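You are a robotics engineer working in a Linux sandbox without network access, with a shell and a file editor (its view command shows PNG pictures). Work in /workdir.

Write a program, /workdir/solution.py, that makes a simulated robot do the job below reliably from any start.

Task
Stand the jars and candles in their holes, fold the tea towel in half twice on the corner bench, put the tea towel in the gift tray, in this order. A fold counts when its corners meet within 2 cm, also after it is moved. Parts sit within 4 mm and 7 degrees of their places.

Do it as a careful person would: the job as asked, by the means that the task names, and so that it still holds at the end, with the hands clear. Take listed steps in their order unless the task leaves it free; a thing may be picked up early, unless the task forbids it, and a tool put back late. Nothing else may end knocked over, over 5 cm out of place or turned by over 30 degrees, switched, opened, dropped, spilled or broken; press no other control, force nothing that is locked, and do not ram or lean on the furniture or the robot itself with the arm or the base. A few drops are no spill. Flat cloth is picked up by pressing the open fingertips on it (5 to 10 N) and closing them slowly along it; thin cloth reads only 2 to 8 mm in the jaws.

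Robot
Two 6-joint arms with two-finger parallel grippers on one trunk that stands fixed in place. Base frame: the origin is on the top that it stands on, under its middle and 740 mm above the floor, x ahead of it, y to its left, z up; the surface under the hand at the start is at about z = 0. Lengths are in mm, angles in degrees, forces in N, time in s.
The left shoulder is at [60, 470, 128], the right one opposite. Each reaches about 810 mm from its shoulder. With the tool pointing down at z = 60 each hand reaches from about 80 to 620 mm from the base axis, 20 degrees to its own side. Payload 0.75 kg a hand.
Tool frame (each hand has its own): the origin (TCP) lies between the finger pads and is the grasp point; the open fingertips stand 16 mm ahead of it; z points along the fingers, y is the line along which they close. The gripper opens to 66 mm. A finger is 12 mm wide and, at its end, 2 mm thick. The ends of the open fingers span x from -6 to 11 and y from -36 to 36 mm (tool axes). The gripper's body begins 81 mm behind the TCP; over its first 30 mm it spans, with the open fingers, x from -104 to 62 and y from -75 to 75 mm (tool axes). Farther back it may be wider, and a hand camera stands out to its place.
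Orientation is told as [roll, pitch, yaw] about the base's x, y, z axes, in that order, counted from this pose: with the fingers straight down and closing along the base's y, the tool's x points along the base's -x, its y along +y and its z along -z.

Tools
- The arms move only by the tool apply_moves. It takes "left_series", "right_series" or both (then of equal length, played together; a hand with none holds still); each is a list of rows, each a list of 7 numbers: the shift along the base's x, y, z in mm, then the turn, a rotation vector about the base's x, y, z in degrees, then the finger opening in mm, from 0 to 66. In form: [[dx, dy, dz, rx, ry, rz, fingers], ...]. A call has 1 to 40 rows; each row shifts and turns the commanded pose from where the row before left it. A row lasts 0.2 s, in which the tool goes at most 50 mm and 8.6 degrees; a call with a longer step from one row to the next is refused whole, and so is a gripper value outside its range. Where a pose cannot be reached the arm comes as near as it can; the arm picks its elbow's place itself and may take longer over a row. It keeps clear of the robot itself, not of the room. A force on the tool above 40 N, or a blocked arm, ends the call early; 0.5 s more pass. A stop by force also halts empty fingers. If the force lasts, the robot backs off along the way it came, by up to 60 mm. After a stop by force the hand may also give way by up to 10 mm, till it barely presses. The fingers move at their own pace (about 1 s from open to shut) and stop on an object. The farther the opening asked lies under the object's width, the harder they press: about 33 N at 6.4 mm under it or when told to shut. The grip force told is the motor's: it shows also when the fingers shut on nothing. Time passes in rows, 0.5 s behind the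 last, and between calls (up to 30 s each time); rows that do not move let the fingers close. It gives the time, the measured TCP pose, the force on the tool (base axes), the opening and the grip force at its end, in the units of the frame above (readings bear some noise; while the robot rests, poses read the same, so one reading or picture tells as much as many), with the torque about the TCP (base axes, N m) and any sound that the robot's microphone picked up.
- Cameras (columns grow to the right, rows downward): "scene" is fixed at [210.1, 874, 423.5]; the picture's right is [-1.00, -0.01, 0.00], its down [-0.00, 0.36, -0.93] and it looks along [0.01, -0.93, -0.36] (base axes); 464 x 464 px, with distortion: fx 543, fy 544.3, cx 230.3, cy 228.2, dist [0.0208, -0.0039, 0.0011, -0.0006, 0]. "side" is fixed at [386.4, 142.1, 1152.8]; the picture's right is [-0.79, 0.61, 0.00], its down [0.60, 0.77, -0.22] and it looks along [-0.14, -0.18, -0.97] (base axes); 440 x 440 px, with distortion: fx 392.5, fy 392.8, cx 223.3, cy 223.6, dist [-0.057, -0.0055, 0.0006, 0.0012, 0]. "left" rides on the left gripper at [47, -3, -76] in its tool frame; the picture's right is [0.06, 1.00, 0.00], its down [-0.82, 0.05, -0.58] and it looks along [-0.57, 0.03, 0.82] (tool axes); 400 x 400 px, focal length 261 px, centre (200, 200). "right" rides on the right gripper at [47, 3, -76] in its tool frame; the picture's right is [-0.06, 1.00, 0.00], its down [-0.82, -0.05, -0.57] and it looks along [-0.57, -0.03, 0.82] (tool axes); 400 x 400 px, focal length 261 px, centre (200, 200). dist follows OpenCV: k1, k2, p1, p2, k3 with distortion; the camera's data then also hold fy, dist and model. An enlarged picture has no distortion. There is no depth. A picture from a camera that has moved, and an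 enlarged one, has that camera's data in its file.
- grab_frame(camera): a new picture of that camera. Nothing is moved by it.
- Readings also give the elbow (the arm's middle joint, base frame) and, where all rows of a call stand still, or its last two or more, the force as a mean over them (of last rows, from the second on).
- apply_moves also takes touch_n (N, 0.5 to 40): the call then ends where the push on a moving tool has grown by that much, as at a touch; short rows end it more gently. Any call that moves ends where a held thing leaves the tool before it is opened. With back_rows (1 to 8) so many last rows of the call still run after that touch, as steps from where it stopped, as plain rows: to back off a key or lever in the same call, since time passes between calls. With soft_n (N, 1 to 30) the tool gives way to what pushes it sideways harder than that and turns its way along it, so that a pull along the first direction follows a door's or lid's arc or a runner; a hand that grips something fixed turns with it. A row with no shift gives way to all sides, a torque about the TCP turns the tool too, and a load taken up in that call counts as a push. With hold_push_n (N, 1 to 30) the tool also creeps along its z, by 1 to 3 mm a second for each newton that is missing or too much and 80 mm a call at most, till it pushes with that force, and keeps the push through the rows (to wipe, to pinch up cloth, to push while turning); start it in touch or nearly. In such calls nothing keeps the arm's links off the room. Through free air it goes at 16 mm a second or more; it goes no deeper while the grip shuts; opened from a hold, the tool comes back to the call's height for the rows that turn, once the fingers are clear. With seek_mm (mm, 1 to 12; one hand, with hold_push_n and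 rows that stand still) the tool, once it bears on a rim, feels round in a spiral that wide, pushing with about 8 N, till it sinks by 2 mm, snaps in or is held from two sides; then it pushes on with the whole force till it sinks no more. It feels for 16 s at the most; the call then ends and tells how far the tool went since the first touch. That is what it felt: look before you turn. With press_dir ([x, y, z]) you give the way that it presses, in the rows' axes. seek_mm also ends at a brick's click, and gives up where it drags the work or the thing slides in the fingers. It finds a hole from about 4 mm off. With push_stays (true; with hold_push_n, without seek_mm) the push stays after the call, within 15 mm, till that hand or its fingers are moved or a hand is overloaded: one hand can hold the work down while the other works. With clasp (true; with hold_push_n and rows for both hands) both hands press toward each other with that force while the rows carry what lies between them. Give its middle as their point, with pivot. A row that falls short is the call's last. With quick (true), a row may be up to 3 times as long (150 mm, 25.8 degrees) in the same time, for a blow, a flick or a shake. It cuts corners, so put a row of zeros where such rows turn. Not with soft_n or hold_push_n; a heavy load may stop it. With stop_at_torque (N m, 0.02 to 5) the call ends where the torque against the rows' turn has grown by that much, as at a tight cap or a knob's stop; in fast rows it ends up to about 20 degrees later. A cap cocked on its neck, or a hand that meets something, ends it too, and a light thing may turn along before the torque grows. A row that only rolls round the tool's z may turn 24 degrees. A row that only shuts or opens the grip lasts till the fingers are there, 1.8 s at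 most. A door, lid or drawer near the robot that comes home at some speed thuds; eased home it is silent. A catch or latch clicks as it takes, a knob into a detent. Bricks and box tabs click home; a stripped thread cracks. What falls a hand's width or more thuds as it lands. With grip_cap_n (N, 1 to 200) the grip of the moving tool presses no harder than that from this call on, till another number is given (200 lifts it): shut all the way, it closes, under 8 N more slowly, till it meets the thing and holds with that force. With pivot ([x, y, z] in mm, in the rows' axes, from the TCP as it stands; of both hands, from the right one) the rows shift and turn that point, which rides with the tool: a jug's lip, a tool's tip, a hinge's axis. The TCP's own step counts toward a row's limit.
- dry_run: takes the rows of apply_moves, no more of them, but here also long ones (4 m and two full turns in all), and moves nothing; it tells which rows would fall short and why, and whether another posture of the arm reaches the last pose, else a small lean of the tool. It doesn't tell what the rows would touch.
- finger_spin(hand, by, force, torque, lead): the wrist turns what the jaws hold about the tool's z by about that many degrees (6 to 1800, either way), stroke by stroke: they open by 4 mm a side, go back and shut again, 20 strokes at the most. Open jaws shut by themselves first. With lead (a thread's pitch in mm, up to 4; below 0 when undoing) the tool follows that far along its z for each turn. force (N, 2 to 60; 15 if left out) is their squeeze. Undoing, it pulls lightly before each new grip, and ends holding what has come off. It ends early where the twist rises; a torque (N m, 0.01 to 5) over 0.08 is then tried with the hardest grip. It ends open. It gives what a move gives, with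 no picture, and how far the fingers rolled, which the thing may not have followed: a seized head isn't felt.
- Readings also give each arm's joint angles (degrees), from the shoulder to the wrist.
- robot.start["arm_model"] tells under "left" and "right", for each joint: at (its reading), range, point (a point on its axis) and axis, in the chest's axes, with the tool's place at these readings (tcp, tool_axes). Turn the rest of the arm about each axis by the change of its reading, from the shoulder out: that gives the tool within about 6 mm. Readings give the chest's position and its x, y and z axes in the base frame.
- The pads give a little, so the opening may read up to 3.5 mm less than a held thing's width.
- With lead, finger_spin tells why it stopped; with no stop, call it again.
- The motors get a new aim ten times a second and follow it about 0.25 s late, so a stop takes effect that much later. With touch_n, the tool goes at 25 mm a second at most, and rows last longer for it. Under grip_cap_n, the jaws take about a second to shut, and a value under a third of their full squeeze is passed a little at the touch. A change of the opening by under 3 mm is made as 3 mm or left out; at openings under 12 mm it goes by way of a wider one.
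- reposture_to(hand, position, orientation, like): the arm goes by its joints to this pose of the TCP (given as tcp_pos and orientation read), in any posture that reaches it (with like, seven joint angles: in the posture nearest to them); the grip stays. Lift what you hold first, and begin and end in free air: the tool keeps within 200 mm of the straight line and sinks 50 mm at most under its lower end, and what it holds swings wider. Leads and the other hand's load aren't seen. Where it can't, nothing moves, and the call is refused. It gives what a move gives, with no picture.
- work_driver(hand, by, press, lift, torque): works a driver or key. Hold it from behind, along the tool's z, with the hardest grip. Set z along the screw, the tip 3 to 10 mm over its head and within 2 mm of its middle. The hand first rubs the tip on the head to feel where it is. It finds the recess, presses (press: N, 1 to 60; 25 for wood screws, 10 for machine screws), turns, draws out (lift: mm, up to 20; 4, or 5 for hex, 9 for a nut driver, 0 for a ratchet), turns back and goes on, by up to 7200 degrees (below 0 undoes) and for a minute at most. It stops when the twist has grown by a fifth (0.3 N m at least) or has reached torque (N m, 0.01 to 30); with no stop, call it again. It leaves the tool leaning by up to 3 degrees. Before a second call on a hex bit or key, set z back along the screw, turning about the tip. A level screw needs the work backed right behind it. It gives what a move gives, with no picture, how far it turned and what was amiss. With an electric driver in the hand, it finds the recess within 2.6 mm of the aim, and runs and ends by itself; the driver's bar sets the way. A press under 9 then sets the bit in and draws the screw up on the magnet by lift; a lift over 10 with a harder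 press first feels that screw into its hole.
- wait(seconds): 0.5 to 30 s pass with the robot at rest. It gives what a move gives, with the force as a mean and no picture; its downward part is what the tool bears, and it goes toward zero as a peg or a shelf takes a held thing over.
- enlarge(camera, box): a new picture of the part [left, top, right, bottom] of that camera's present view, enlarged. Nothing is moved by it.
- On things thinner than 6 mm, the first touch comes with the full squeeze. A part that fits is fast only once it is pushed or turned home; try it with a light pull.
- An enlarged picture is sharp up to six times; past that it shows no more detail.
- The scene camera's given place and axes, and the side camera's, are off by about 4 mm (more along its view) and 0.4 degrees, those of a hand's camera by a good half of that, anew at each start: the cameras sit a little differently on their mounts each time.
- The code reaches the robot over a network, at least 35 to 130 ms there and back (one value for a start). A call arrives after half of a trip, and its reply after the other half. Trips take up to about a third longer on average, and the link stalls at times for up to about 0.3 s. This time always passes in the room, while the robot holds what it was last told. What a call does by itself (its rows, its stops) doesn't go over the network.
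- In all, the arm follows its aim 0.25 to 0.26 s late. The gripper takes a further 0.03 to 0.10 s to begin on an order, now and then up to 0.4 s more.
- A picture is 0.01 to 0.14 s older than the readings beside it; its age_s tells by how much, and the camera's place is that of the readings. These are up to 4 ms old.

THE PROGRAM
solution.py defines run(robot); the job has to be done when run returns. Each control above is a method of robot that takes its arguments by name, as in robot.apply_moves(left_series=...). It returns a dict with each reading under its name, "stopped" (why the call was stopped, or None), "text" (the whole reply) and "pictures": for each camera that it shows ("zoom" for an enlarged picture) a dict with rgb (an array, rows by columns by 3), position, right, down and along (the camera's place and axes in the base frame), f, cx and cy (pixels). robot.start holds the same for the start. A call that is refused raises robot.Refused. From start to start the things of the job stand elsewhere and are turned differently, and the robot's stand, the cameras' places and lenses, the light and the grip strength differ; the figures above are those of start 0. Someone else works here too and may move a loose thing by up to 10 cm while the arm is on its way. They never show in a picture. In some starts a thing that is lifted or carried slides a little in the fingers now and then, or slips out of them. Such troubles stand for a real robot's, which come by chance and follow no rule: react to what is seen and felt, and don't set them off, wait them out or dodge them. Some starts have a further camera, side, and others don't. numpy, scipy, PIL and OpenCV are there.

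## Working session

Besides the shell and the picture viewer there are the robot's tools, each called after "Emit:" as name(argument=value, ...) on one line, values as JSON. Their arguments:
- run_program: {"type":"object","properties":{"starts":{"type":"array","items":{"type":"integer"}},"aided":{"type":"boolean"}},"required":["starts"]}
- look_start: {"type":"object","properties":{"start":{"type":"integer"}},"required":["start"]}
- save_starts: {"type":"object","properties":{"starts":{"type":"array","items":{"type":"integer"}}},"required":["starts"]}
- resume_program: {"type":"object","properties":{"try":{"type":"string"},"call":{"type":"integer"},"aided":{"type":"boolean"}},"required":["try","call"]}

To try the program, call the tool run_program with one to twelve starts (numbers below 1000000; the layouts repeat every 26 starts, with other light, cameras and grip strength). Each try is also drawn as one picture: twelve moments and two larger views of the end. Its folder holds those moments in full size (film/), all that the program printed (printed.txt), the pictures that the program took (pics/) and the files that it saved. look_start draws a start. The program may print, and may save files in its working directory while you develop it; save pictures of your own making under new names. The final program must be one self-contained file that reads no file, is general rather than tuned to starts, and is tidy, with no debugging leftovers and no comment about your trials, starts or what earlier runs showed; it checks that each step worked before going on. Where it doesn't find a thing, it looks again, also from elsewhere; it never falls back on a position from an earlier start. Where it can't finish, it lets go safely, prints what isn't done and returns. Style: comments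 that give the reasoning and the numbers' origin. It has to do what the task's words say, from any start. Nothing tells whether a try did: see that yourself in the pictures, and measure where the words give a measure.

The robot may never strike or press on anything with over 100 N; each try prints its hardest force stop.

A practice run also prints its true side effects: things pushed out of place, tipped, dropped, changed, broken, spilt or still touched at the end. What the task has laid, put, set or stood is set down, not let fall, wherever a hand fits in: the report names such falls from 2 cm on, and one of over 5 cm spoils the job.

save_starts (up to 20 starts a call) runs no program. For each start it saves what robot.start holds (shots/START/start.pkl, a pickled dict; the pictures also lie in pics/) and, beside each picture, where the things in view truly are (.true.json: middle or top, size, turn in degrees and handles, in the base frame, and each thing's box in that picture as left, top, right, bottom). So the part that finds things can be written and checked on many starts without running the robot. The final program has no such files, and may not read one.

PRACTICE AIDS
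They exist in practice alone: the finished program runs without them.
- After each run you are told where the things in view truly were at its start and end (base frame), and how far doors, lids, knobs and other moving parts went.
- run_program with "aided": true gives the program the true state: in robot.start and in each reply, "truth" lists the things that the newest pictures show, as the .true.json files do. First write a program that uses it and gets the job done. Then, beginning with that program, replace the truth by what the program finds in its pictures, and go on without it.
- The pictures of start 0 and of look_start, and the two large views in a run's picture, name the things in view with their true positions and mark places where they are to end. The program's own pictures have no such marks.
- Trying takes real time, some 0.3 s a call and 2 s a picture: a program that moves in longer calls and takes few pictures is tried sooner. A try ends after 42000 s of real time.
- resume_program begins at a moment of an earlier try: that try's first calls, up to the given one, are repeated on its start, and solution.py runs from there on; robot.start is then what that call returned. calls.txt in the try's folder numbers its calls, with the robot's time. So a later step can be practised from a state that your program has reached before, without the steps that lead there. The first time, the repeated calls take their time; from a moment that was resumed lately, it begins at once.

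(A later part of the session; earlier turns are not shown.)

Emit:
run_program(starts=[7,10,15,16,19,24], aided=true)

```text
start 7: the program ran to its end; ended at 550 s after 340 calls; force stops 0; side effects: none; picture: runs/088_start7/film.png
truly, at the start (base frame, mm): gift tray middle [410.0, -368.0, 12.0], turned -85.0 degrees; jam jar middle [321.0, 388.0, 33.0], turned -86.0 degrees; jam jar middle [395.0, 393.0, 33.0], turned -86.0 degrees; jam jar middle [456.0, 390.0, 33.0], turned 130.0 degrees; beeswax candle middle [326.0, 320.0, 41.0], turned -86.0 degrees; beeswax candle middle [392.0, 311.0, 41.0], turned -76.0 degrees; beeswax candle middle [473.0, 330.0, 41.0], turned -86.0 degrees; tea towel middle [447.0, 113.0, 21.0], its own corners [[483.0, 220.0, 1.0], [398.0, 104.0, 1.0], [431.0, -8.0, 1.0], [537.0, 188.0, 2.0]], 19% lying open; corner bench top [350.0, 28.0, 0.0], turned -90.0 degrees; gift tray top [353.0, -373.0, 6.0], turned -85.0 degrees; plywood goods board middle [397.0, 361.0, 5.0], turned -86.0 degrees; green t-shirt middle [428.0, 560.0, 35.0], its own corners (two of the hem, then the upper outer ends) [[331.0, 539.0, 2.0], [421.0, 525.0, 1.0], [500.0, 489.0, 1.0], [394.0, 658.0, 1.0]], the middle of its top edge [526.0, 599.0, 8.0], 22% lying open
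truly, at the end (base frame, mm): gift tray middle [411.0, -368.0, 12.0], turned -85.0 degrees; jam jar middle [533.0, -357.0, 33.0], turned 147.0 degrees; jam jar middle [526.0, -282.0, 33.0], turned 149.0 degrees; jam jar middle [539.0, -431.0, 33.0], turned -6.0 degrees; beeswax candle middle [479.0, -437.0, 41.0], turned 167.0 degrees; beeswax candle middle [472.0, -363.0, 41.0], turned 171.0 degrees; beeswax candle middle [466.0, -288.0, 41.0], turned 157.0 degrees; tea towel middle [297.0, 25.0, 2.0], its own corners [[376.0, 172.0, 2.0], [392.0, 150.0, 1.0], [389.0, -119.0, 6.0], [393.0, -98.0, 2.0]], 51% lying open; corner bench top [350.0, 28.0, 0.0], turned -90.0 degrees; gift tray top [354.0, -373.0, 6.0], turned -85.0 degrees; plywood goods board middle [397.0, 361.0, 5.0], turned -86.0 degrees

start 10: the program ran to its end; ended at 556 s after 350 calls; force stops 0; side effects: none; picture: runs/088_start10/film.png
truly, at the start (base frame, mm): gift tray middle [358.0, -174.0, 12.0], turned 144.0 degrees; jam jar middle [310.0, 367.0, 33.0], turned -83.0 degrees; jam jar middle [384.0, 376.0, 33.0], turned -83.0 degrees; jam jar middle [458.0, 396.0, 33.0], turned 84.0 degrees; beeswax candle middle [355.0, 316.0, 41.0], turned -87.0 degrees; beeswax candle middle [416.0, 328.0, 41.0], turned 104.0 degrees; beeswax candle middle [496.0, 300.0, 41.0], turned 111.0 degrees; tea towel middle [421.0, 91.0, 24.0], its own corners [[440.0, 201.0, 1.0], [372.0, 74.0, 3.0], [413.0, -22.0, 1.0], [511.0, 130.0, 22.0]], 18% lying open; corner bench top [350.0, 28.0, 0.0], turned -90.0 degrees; gift tray top [391.0, -128.0, 6.0], turned 144.0 degrees; plywood goods board middle [388.0, 344.0, 5.0], turned -83.0 degrees
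truly, at the end (base frame, mm): gift tray middle [363.0, -171.0, 12.0], turned 145.0 degrees; jam jar middle [354.0, -315.0, 33.0], turned 171.0 degrees; jam jar middle [293.0, -271.0, 33.0], turned 160.0 degrees; jam jar middle [232.0, -228.0, 33.0], turned -2.0 degrees; beeswax candle middle [327.0, -222.0, 41.0], turned 143.0 degrees; beeswax candle middle [265.0, -179.0, 41.0], turned 19.0 degrees; beeswax candle middle [389.0, -265.0, 41.0], turned 11.0 degrees; tea towel middle [394.0, 134.0, 4.0], its own corners [[469.0, 278.0, 1.0], [222.0, 250.0, 3.0], [242.0, -22.0, 1.0], [472.0, 29.0, 3.0]], 74% lying open; corner bench top [350.0, 28.0, 0.0], turned -90.0 degrees; gift tray top [395.0, -124.0, 6.0], turned 145.0 degrees; plywood goods board middle [388.0, 344.0, 5.0], turned -83.0 degrees; green t-shirt middle [428.0, 560.0, 35.0], its own corners (two of the hem, then the upper outer ends) [[331.0, 539.0, 2.0], [421.0, 525.0, 1.0], [500.0, 489.0, 1.0], [394.0, 658.0, 1.0]], the middle of its top edge [526.0, 599.0, 8.0], 22% lying open

start 15: the program ran to its end; ended at 577 s after 362 calls; force stops 0; side effects: none; picture: runs/088_start15/film.png
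truly, at the start (base frame, mm): gift tray middle [385.0, -463.0, 12.0], turned -112.0 degrees; jam jar middle [306.0, 294.0, 33.0], turned -90.0 degrees; jam jar middle [388.0, 305.0, 33.0], turned 83.0 degrees; jam jar middle [420.0, 224.0, 33.0], turned 87.0 degrees; beeswax candle middle [482.0, 265.0, 41.0], turned -106.0 degrees; beeswax candle middle [368.0, 247.0, 41.0], turned 40.0 degrees; beeswax candle middle [466.0, 350.0, 35.0], turned -143.0 degrees; tea towel middle [417.0, -98.0, 22.0], its own corners [[440.0, 14.0, 2.0], [373.0, -111.0, 1.0], [432.0, -214.0, 1.0], [514.0, -32.0, 1.0]], 22% lying open; corner bench top [350.0, -72.0, 0.0], turned -90.0 degrees; gift tray top [332.0, -441.0, 6.0], turned -112.0 degrees; plywood goods board middle [380.0, 262.0, 5.0], turned -90.0 degrees; green t-shirt middle [429.0, 460.0, 35.0], its own corners (two of the hem, then the upper outer ends) [[331.0, 438.0, 2.0], [421.0, 425.0, 1.0], [500.0, 389.0, 1.0], [394.0, 558.0, 1.0]], the middle of its top edge [526.0, 499.0, 8.0], 22% lying open
truly, at the end (base frame, mm): gift tray middle [381.0, -460.0, 12.0], turned -112.0 degrees; jam jar middle [522.0, -438.0, 33.0], turned 165.0 degrees; jam jar middle [466.0, -576.0, 33.0], turned 13.0 degrees; jam jar middle [494.0, -507.0, 33.0], turned 10.0 degrees; beeswax candle middle [439.0, -484.0, 41.0], turned 135.0 degrees; beeswax candle middle [410.0, -553.0, 41.0], turned -85.0 degrees; beeswax candle middle [468.0, -415.0, 41.0], turned 88.0 degrees; tea towel middle [312.0, -5.0, 2.0], its own corners [[404.0, 137.0, 2.0], [399.0, 127.0, 1.0], [405.0, -145.0, 3.0], [407.0, -134.0, 3.0]], 51% lying open; corner bench top [350.0, -72.0, 0.0], turned -90.0 degrees; gift tray top [329.0, -438.0, 6.0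], turned -112.0 degrees; plywood goods board middle [380.0, 262.0, 5.0], turned -90.0 degrees

start 16: the program ran to its end; ended at 244 s after 111 calls; force stops 0; side effects: none; picture: runs/088_start16/film.png
truly, at the start (base frame, mm): gift tray middle [321.0, -162.0, 12.0], turned -94.0 degrees; jam jar middle [277.0, 342.0, 33.0], turned 0.0 degrees; jam jar middle [330.0, 344.0, 33.0], turned -90.0 degrees; jam jar middle [419.0, 352.0, 33.0], turned 56.0 degrees; beeswax candle middle [288.0, 282.0, 41.0], turned -113.0 degrees; beeswax candle middle [347.0, 260.0, 41.0], turned 5.0 degrees; beeswax candle middle [461.0, 228.0, 35.0], turned 69.0 degrees; tea towel middle [380.0, -6.0, 30.0], its own corners [[411.0, 95.0, 2.0], [327.0, -15.0, 1.0], [387.0, -140.0, 25.0], [457.0, 54.0, 1.0]], 22% lying open; corner bench top [300.0, -22.0, 0.0], turned -90.0 degrees; gift tray top [264.0, -158.0, 6.0], turned -94.0 degrees; plywood goods board middle [330.0, 312.0, 5.0], turned -90.0 degrees; green t-shirt middle [379.0, 510.0, 35.0], its own corners (two of the hem, then the upper outer ends) [[281.0, 488.0, 2.0], [371.0, 475.0, 1.0], [450.0, 439.0, 1.0], [344.0, 608.0, 1.0]], the middle of its top edge [476.0, 549.0, 8.0], 22% lying open
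truly, at the end (base frame, mm): gift tray middle [321.0, -162.0, 12.0], turned -94.0 degrees; jam jar middle [277.0, 342.0, 33.0], turned 0.0 degrees; jam jar middle [330.0, 344.0, 33.0], turned -90.0 degrees; jam jar middle [419.0, 352.0, 33.0], turned 56.0 degrees; beeswax candle middle [288.0, 282.0, 41.0], turned -113.0 degrees; beeswax candle middle [347.0, 260.0, 41.0], turned 5.0 degrees; beeswax candle middle [461.0, 228.0, 35.0], turned 69.0 degrees; tea towel middle [439.0, 57.0, 15.0], its own corners [[525.0, 207.0, 5.0], [341.0, 48.0, 1.0], [352.0, -77.0, 24.0], [558.0, 61.0, 1.0]], 40% lying open; corner bench top [300.0, -22.0, 0.0], turned -90.0 degrees; gift tray top [264.0, -158.0, 6.0], turned -94.0 degrees; plywood goods board middle [330.0, 312.0, 5.0], turned -90.0 degrees; green t-shirt middle [379.0, 510.0, 35.0], its own corners (two of the hem, then the upper outer ends) [[281.0, 488.0, 2.0], [371.0, 475.0, 1.0], [450.0, 439.0, 1.0], [344.0, 608.0, 1.0]], the middle of its top edge [476.0, 549.0, 8.0], 22% lying open
the tea towel cannot be taken off the tray

start 19: the program ran to its end; ended at 547 s after 342 calls; force stops 0; side effects: none; picture: runs/088_start19/film.png
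truly, at the start (base frame, mm): gift tray middle [347.0, -229.0, 12.0], turned 180.0 degrees; jam jar middle [306.0, 294.0, 33.0], turned -90.0 degrees; jam jar middle [380.0, 294.0, 33.0], turned -90.0 degrees; jam jar middle [464.0, 311.0, 33.0], turned 8.0 degrees; beeswax candle middle [442.0, 234.0, 41.0], turned -165.0 degrees; beeswax candle middle [380.0, 226.0, 41.0], turned -90.0 degrees; beeswax candle middle [362.0, 172.0, 35.0], turned -15.0 degrees; tea towel middle [430.0, 12.0, 24.0], its own corners [[448.0, 119.0, 1.0], [377.0, -6.0, 1.0], [421.0, -116.0, 7.0], [485.0, 68.0, 2.0]], 21% lying open; corner bench top [350.0, -72.0, 0.0], turned -90.0 degrees; gift tray top [347.0, -172.0, 6.0], turned 180.0 degrees; plywood goods board middle [380.0, 262.0, 5.0], turned -90.0 degrees; green t-shirt middle [428.0, 460.0, 35.0], its own corners (two of the hem, then the upper outer ends) [[331.0, 439.0, 2.0], [421.0, 425.0, 1.0], [500.0, 389.0, 1.0], [394.0, 558.0, 1.0]], the middle of its top edge [526.0, 499.0, 8.0], 22% lying open
truly, at the end (base frame, mm): gift tray middle [346.0, -230.0, 12.0], turned 180.0 degrees; jam jar middle [346.0, -352.0, 33.0], turned 174.0 degrees; jam jar middle [271.0, -352.0, 33.0], turned -170.0 degrees; jam jar middle [421.0, -352.0, 33.0], turned -112.0 degrees; beeswax candle middle [421.0, -293.0, 41.0], turned 132.0 degrees; beeswax candle middle [346.0, -292.0, 41.0], turned -114.0 degrees; beeswax candle middle [271.0, -292.0, 41.0], turned -72.0 degrees; tea towel middle [296.0, 58.0, 4.0], its own corners [[394.0, 192.0, 13.0], [393.0, 184.0, 8.0], [380.0, -76.0, 28.0], [366.0, -53.0, 1.0]], 48% lying open; corner bench top [350.0, -72.0, 0.0], turned -90.0 degrees; gift tray top [346.0, -173.0, 6.0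], turned 180.0 degrees; plywood goods board middle [379.0, 265.0, 5.0], turned -90.0 degrees; green t-shirt middle [428.0, 460.0, 35.0], its own corners (two of the hem, then the upper outer ends) [[331.0, 439.0, 2.0], [421.0, 425.0, 1.0], [500.0, 389.0, 1.0], [394.0, 558.0, 1.0]], the middle of its top edge [526.0, 499.0, 8.0], 22% lying open

start 24: the program ran to its end; ended at 522 s after 321 calls; force stops 0; side effects: none; picture: runs/088_start24/film.png
truly, at the start (base frame, mm): gift tray middle [325.0, -204.0, 12.0], turned -122.0 degrees; jam jar middle [256.0, 344.0, 33.0], turned -90.0 degrees; jam jar middle [366.0, 283.0, 33.0], turned 83.0 degrees; jam jar middle [318.0, 339.0, 33.0], turned 87.0 degrees; beeswax candle middle [253.0, 258.0, 41.0], turned -178.0 degrees; beeswax candle middle [465.0, 238.0, 35.0], turned -145.0 degrees; beeswax candle middle [296.0, 281.0, 41.0], turned -100.0 degrees; tea towel middle [357.0, 26.0, 22.0], its own corners [[370.0, 144.0, 2.0], [300.0, 11.0, 1.0], [355.0, -52.0, 1.0], [417.0, 96.0, 1.0]], 22% lying open; corner bench top [300.0, -22.0, 0.0], turned -90.0 degrees; gift tray top [277.0, -174.0, 6.0], turned -122.0 degrees; plywood goods board middle [330.0, 312.0, 5.0], turned -90.0 degrees; green t-shirt middle [379.0, 510.0, 35.0], its own corners (two of the hem, then the upper outer ends) [[281.0, 488.0, 2.0], [371.0, 475.0, 1.0], [450.0, 439.0, 1.0], [344.0, 608.0, 1.0]], the middle of its top edge [476.0, 549.0, 8.0], 22% lying open
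truly, at the end (base frame, mm): gift tray middle [326.0, -204.0, 12.0], turned -122.0 degrees; jam jar middle [430.0, -268.0, 33.0], turned 174.0 degrees; jam jar middle [469.0, -205.0, 33.0], turned -45.0 degrees; jam jar middle [390.0, -332.0, 33.0], turned 22.0 degrees; beeswax candle middle [379.0, -236.0, 41.0], turned 25.0 degrees; beeswax candle middle [418.0, -173.0, 41.0], turned 129.0 degrees; beeswax candle middle [339.0, -300.0, 41.0], turned 138.0 degrees; tea towel middle [306.0, 99.0, 4.0], its own corners [[415.0, 231.0, 3.0], [408.0, 218.0, 1.0], [372.0, -54.0, 1.0], [378.0, -42.0, 2.0]], 50% lying open; corner bench top [300.0, -22.0, 0.0], turned -90.0 degrees; gift tray top [277.0, -174.0, 6.0], turned -122.0 degrees; plywood goods board middle [325.0, 313.0, 5.0], turned -91.0 degrees; green t-shirt middle [379.0, 510.0, 35.0], its own corners (two of the hem, then the upper outer ends) [[281.0, 488.0, 2.0], [371.0, 475.0, 1.0], [450.0, 439.0, 1.0], [344.0, 608.0, 1.0]], the middle of its top edge [476.0, 549.0, 8.0], 22% lying open
```

```bash
cd /workdir; ls; wc -l src/* exp/base.py exp/k3.py; cat exp/base.py exp/k3.py; for s in 10 16; do echo == $s; cat runs/088_start$s/notes.txt | cut -c1-220 | tail -60; done
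```

```text
dev
exp
pics
runs
shots
solution.py
src
start0
viz
   159 src/10_core.py
    39 src/15_bias.py
   197 src/20_motion.py
   212 src/30_picture.py
   175 src/40_tray.py
   129 src/45_eyes.py
    46 src/50_survey.py
   148 src/55_parts_sight.py
   243 src/60_parts.py
   279 src/70_cloth_sight.py
    85 src/75_site.py
   334 src/80_spread.py
    25 src/85_fold.py
    49 exp/base.py
    12 exp/k3.py
  2132 total
def startno(): return int(os.getcwd().split('start')[-1])
def setup(robot,cal=None):
    global S,b,e,L,R
    S=Spy(robot); b=Body(S); L,R=b.arm[LEFT],b.arm[RIGHT]
    if cal is None:
        e=Eyes(b); survey_arms(b,e); save_cal(); return
    st=pickle.load(open('/workdir/shots/0/start.pkl','rb'))
    e=Eyes.__new__(Eyes); e.body,e.robot=b,S; e.survey=Survey(b); _f=type('F',(),{'start':st}); e.room=Eyes(Body(_f)).room
    e.mount,e.tint,e.survey.covariance,tp,terms=pickle.load(open(f'/workdir/runs/{cal}_start{startno()}/cal.pkl','rb'))[:5]
    e.survey.tray=Tray(tp); S.start=dict(S.start); S.start['pictures']={h:st['pictures'][h] for h in HANDS}
    for h in HANDS: b.arm[h].bias.terms=terms[h]
    save_cal()
def save_cal():
    pickle.dump((e.mount,e.tint,e.survey.covariance,e.tray.pose,{h:b.arm[h].bias.terms for h in HANDS}),open(f'cal.pkl','wb'))
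def keep(pic):
    pickle.dump(dict(hand=pic.hand,lens=(pic.lens.place,pic.lens.axes,pic.lens.focal,pic.lens.centre),tool=pic.tool,opening=b.arm[pic.hand].opening,tint=pic.tint,truth=S.truth),open(f'k{S.np:03d}.pkl','wb')); pic.n=S.np; return pic
_look=Eyes.look
Eyes.look=lambda self,*a,**k: keep(_look(self,*a,**k))
def note(*a):
    with open('notes.txt','a') as f: print(f'#{S.n} t{S.clock:.0f}',*a,file=f)
def truth_line():
    try: C=S.corners()
    except Exception: return ''
    return ' '.join('(%d,%d,%d)'%tuple(c) for c in C)+' gaps '+str([int(norm(C[i]-C[j])) for i,j in((0,1),(3,2),(0,3),(1,2),(0,2),(1,3))])
_clook=ClothHands.look
def clook(self,*a,**k):
    c=_clook(self,*a,**k); note('LOOK',[p.n for p in c.pictures],truth_line()); return c
ClothHands.look=clook
def short(v):
    if isinstance(v,dict): return '{'+', '.join(f'{str(k)[0]}:{short(x)}' for k,x in v.items())+'}'
    if isinstance(v,(list,tuple)): return '['+short(v[0])+('..' if len(v)>2 else ',')+short(v[-1])+']' if len(v)>1 else '['+''.join(map(short,v))+']'
    if isinstance(v,np.ndarray): return '' if v.ndim>1 else '('+','.join('%.0f'%x for x in v)+')' if v.ndim else '%.1f'%v
    if isinstance(v,float): return '%.1f'%v
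    if isinstance(v,Corner): return f'C{v.side}{short(v.at(0))}L{v.length:.0f}'
    if isinstance(v,Layer): return f'Layer{short(v.origin)}a{v.angle:.1f}n{len(v.own)}'
    return str(v) if isinstance(v,(int,str,bool,np.bool_,type(None))) else type(v).__name__
def spy(cls,*names):
    for name in names:
        def make(f,name=name):
            def g(self,*a,**k):
                r=f(self,*a,**k); note(name,*map(short,a),'->',short(r),'open',L.opening,R.opening); return r
            return g
        setattr(cls,name,make(getattr(cls,name)))
_apply=Body.apply
def apply_(self,*a,**k):
    r=_apply(self,*a,**k)
    if r: note('STOP',r[:90])
    return r
Body.apply=apply_
spy(ClothHands,'drag','pinch'); spy(Spreader,'hang_out','widen','shake_out'); spy(Folder,'fold_across'); spy(Goods,'pick','put_down','insert')
def run(robot):
    setup(robot); t=Folder(b,e); g=Goods(b,e)
    p=g.view(*BOARD_VIEWS[0]); t.site.notice(p); t.site.loose_parts=standing_parts(p); t.lane_middle,t.lane_angle=t.site.lane()
    try:
        cloth=t.clear_tray(); g.choose_handover(lambda q:np.minimum(t.room(q),cloth.distance(q))); note('HANDOVER',g.handover)
        try: g.stand_all(); t.site.loose_parts=[]
        except Trouble as x: note('TROUBLE',x)
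        save_cal(); pickle.dump(t.site.from_board,open('site.pkl','wb')); note('PARTS DONE')
        layer=t.spread(); note('FLAT',short(layer),t.lane_middle,t.lane_angle)
        t.fold_across(layer); t.look(4)
    except Trouble as x: note('TROUBLE',x); print(x)
== 10
#31 t58 LOOK [13, 14, 15, 16] (440,201,1) (372,74,3) (413,-22,1) (511,130,22) gaps [144, 182, 102, 104, 224, 151]
#31 t58 HANDOVER [170.  40.   0.]
#44 t82 pick left Part [Part..Part] -> True open 20.2 66.1
#50 t92 put_down left candle (170,40,0) -> True open 38.2 66.1
#59 t105 pick right Part [] -> True open 66.1 20.3
#66 t117 STOP stopped in row 4 (right hand): the force on the tool changed by as much as was asked; the 
#74 t128 STOP stopped in row 5 (right hand): the force on the tool changed by as much as was asked; the 
#78 t132 insert candle (-75,62) [] -> True open 66.1 38.2
#91 t147 pick left Part [Part..Part] -> True open 36.7 66.1
#97 t156 put_down left jar (170,40,0) -> True open 53.6 66.1
#106 t170 pick right Part [] -> True open 65.7 36.4
#117 t186 insert jar (-75,122) [Part] -> True open 65.7 54.4
#130 t202 pick left Part [Part,Part] -> True open 20.2 66.1
#137 t212 put_down left candle (170,40,0) -> True open 38.2 66.1
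#146 t226 pick right Part [] -> True open 66.1 20.2
#153 t236 STOP stopped in row 4 (right hand): the force on the tool changed by as much as was asked; the 
#161 t247 STOP stopped in row 5 (right hand): the force on the tool changed by as much as was asked; the 
#165 t251 insert candle (0,62) [Part,Part] -> True open 66.1 38.2
#178 t266 pick left Part [Part] -> True open 36.7 66.1
#184 t275 put_down left jar (170,40,0) -> True open 53.6 66.1
#193 t288 pick right Part [] -> True open 65.7 36.4
#200 t300 STOP stopped in row 4 (right hand): the force on the tool changed by as much as was asked; the 
#204 t304 insert jar (0,122) [Part..Part] -> True open 65.7 54.4
#217 t318 pick left Part [] -> True open 20.5 66.1
#224 t328 put_down left candle (170,40,0) -> True open 38.3 66.1
#233 t341 pick right Part [] -> True open 66.1 20.5
#240 t352 STOP stopped in row 6 (right hand): the force on the tool changed by as much as was asked; the 
#244 t356 insert candle (75,62) [Part..Part] -> True open 66.1 38.5
#259 t373 pick left Part [] -> True open 36.7 65.5
#266 t383 put_down left jar (170,40,0) -> True open 53.6 65.5
#275 t397 pick right Part [] -> True open 65.7 36.7
#282 t407 STOP stopped in row 4 (right hand): the force on the tool changed by as much as was asked; the 
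#286 t411 insert jar (75,122) [Part..Part] -> True open 65.7 53.8
#288 t413 PARTS DONE
#293 t420 LOOK [83, 84, 85, 86] (440,201,1) (372,74,3) (416,-19,1) (511,130,22) gaps [144, 177, 102, 102, 221, 151]
#300 t441 drag {l:[(433,179,0)..(490,242,0)]} -> True open 0.0 65.9
#305 t448 LOOK [87, 88, 89, 90] (480,258,1) (372,90,2) (387,14,1) (528,114,6) gaps [199, 172, 151, 77, 261, 157]
#311 t467 drag {l:[(482,235,0)..(490,242,0)], r:[(393,38,0)..(143,65,0)]} -> True open 0.0 0.0
#316 t472 LOOK [91, 92, 93, 94] (482,263,2) (302,152,2) (133,42,1) (493,58,1) gaps [211, 360, 205, 201, 413, 212]
#321 t493 pinch {l:[(431,212,16),], r:[(431,43,16),]} 8 -> None open 0.0 2.9
#328 t508 pinch {l:[(431,212,16),]} 10 -> None open 2.3 2.9
#333 t523 hang_out [C1(495,248,0)L99,C-1(505,53,0)L122] -> (389,132,0) open 44.3 44.3
#338 t528 LOOK [95, 96, 97, 98] (473,278,1) (204,245,3) (223,-24,1) (468,27,3) gaps [271, 250, 251, 269, 392, 342]
#338 t528 FLAT Layer(210,119,0)a4.3n13 [320. 136.   0.] 0.0
#343 t547 pinch {l:[(407,250,16),], r:[(413,37,16),]} 8 -> None open 3.4 0.0
#345 t550 fold_across Layer(210,119,0)a4.3n13 -> False open 43.4 44.3
#350 t556 LOOK [99, 100, 101, 102] (469,278,1) (222,250,3) (242,-22,1) (472,29,3) gaps [248, 235, 249, 272, 376, 333]
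== 16
#34 t60 LOOK [13, 14, 15, 16, 17, 18] (411,95,2) (327,-15,1) (387,-140,25) (457,54,1) gaps [138, 207, 61, 140, 237, 147]
#41 t85 drag {l:[(388,77,0)..(496,179,0)]} -> True open 0.0 66.1
#49 t95 LOOK [19, 20, 21, 22, 23, 24] (457,149,14) (328,-11,1) (363,-120,25) (497,68,1) gaps [205, 232, 91, 116, 285, 186]
#56 t120 drag {l:[(446,131,0)..(496,179,0)]} -> True open 0.0 66.1
#64 t130 LOOK [25, 26, 27, 28, 29, 30] (495,194,1) (332,1,1) (352,-93,24) (535,58,1) gaps [252, 238, 141, 98, 321, 210]
#64 t130 drag {r:[(436,-14,0)..(321,106,0)]} -> False open 66.1 66.1
#70 t151 pinch {l:[(478,152,16),]} 8 -> None open 0.6 66.1
#77 t168 pinch {l:[(478,152,16),]} 10 -> None open 4.1 66.1
#78 t169 STOP stopped in row 4 (left hand): the held thing left the tool; the commanded pose is now the 
#81 t181 shake_out Cloth [C1(343,-78,0)L113,C1(497,178,0)L140] -> True open 44.4 66.1
#89 t189 LOOK [31, 32, 33, 34, 35, 36] (492,211,5) (335,14,1) (354,-83,25) (545,78,1) gaps [251, 250, 143, 101, 325, 219]
#96 t214 drag {l:[(439,176,0)..(496,179,0)]} -> True open 0.0 66.1
#104 t224 LOOK [37, 38, 39, 40, 41, 42] (554,190,5) (341,48,1) (352,-77,24) (559,60,1) gaps [256, 249, 130, 127, 335, 218]
#111 t244 drag {l:[(533,171,0)..(496,179,0)]} -> True open 0.0 66.1
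#111 t244 TROUBLE the tea towel cannot be taken off the tray
```

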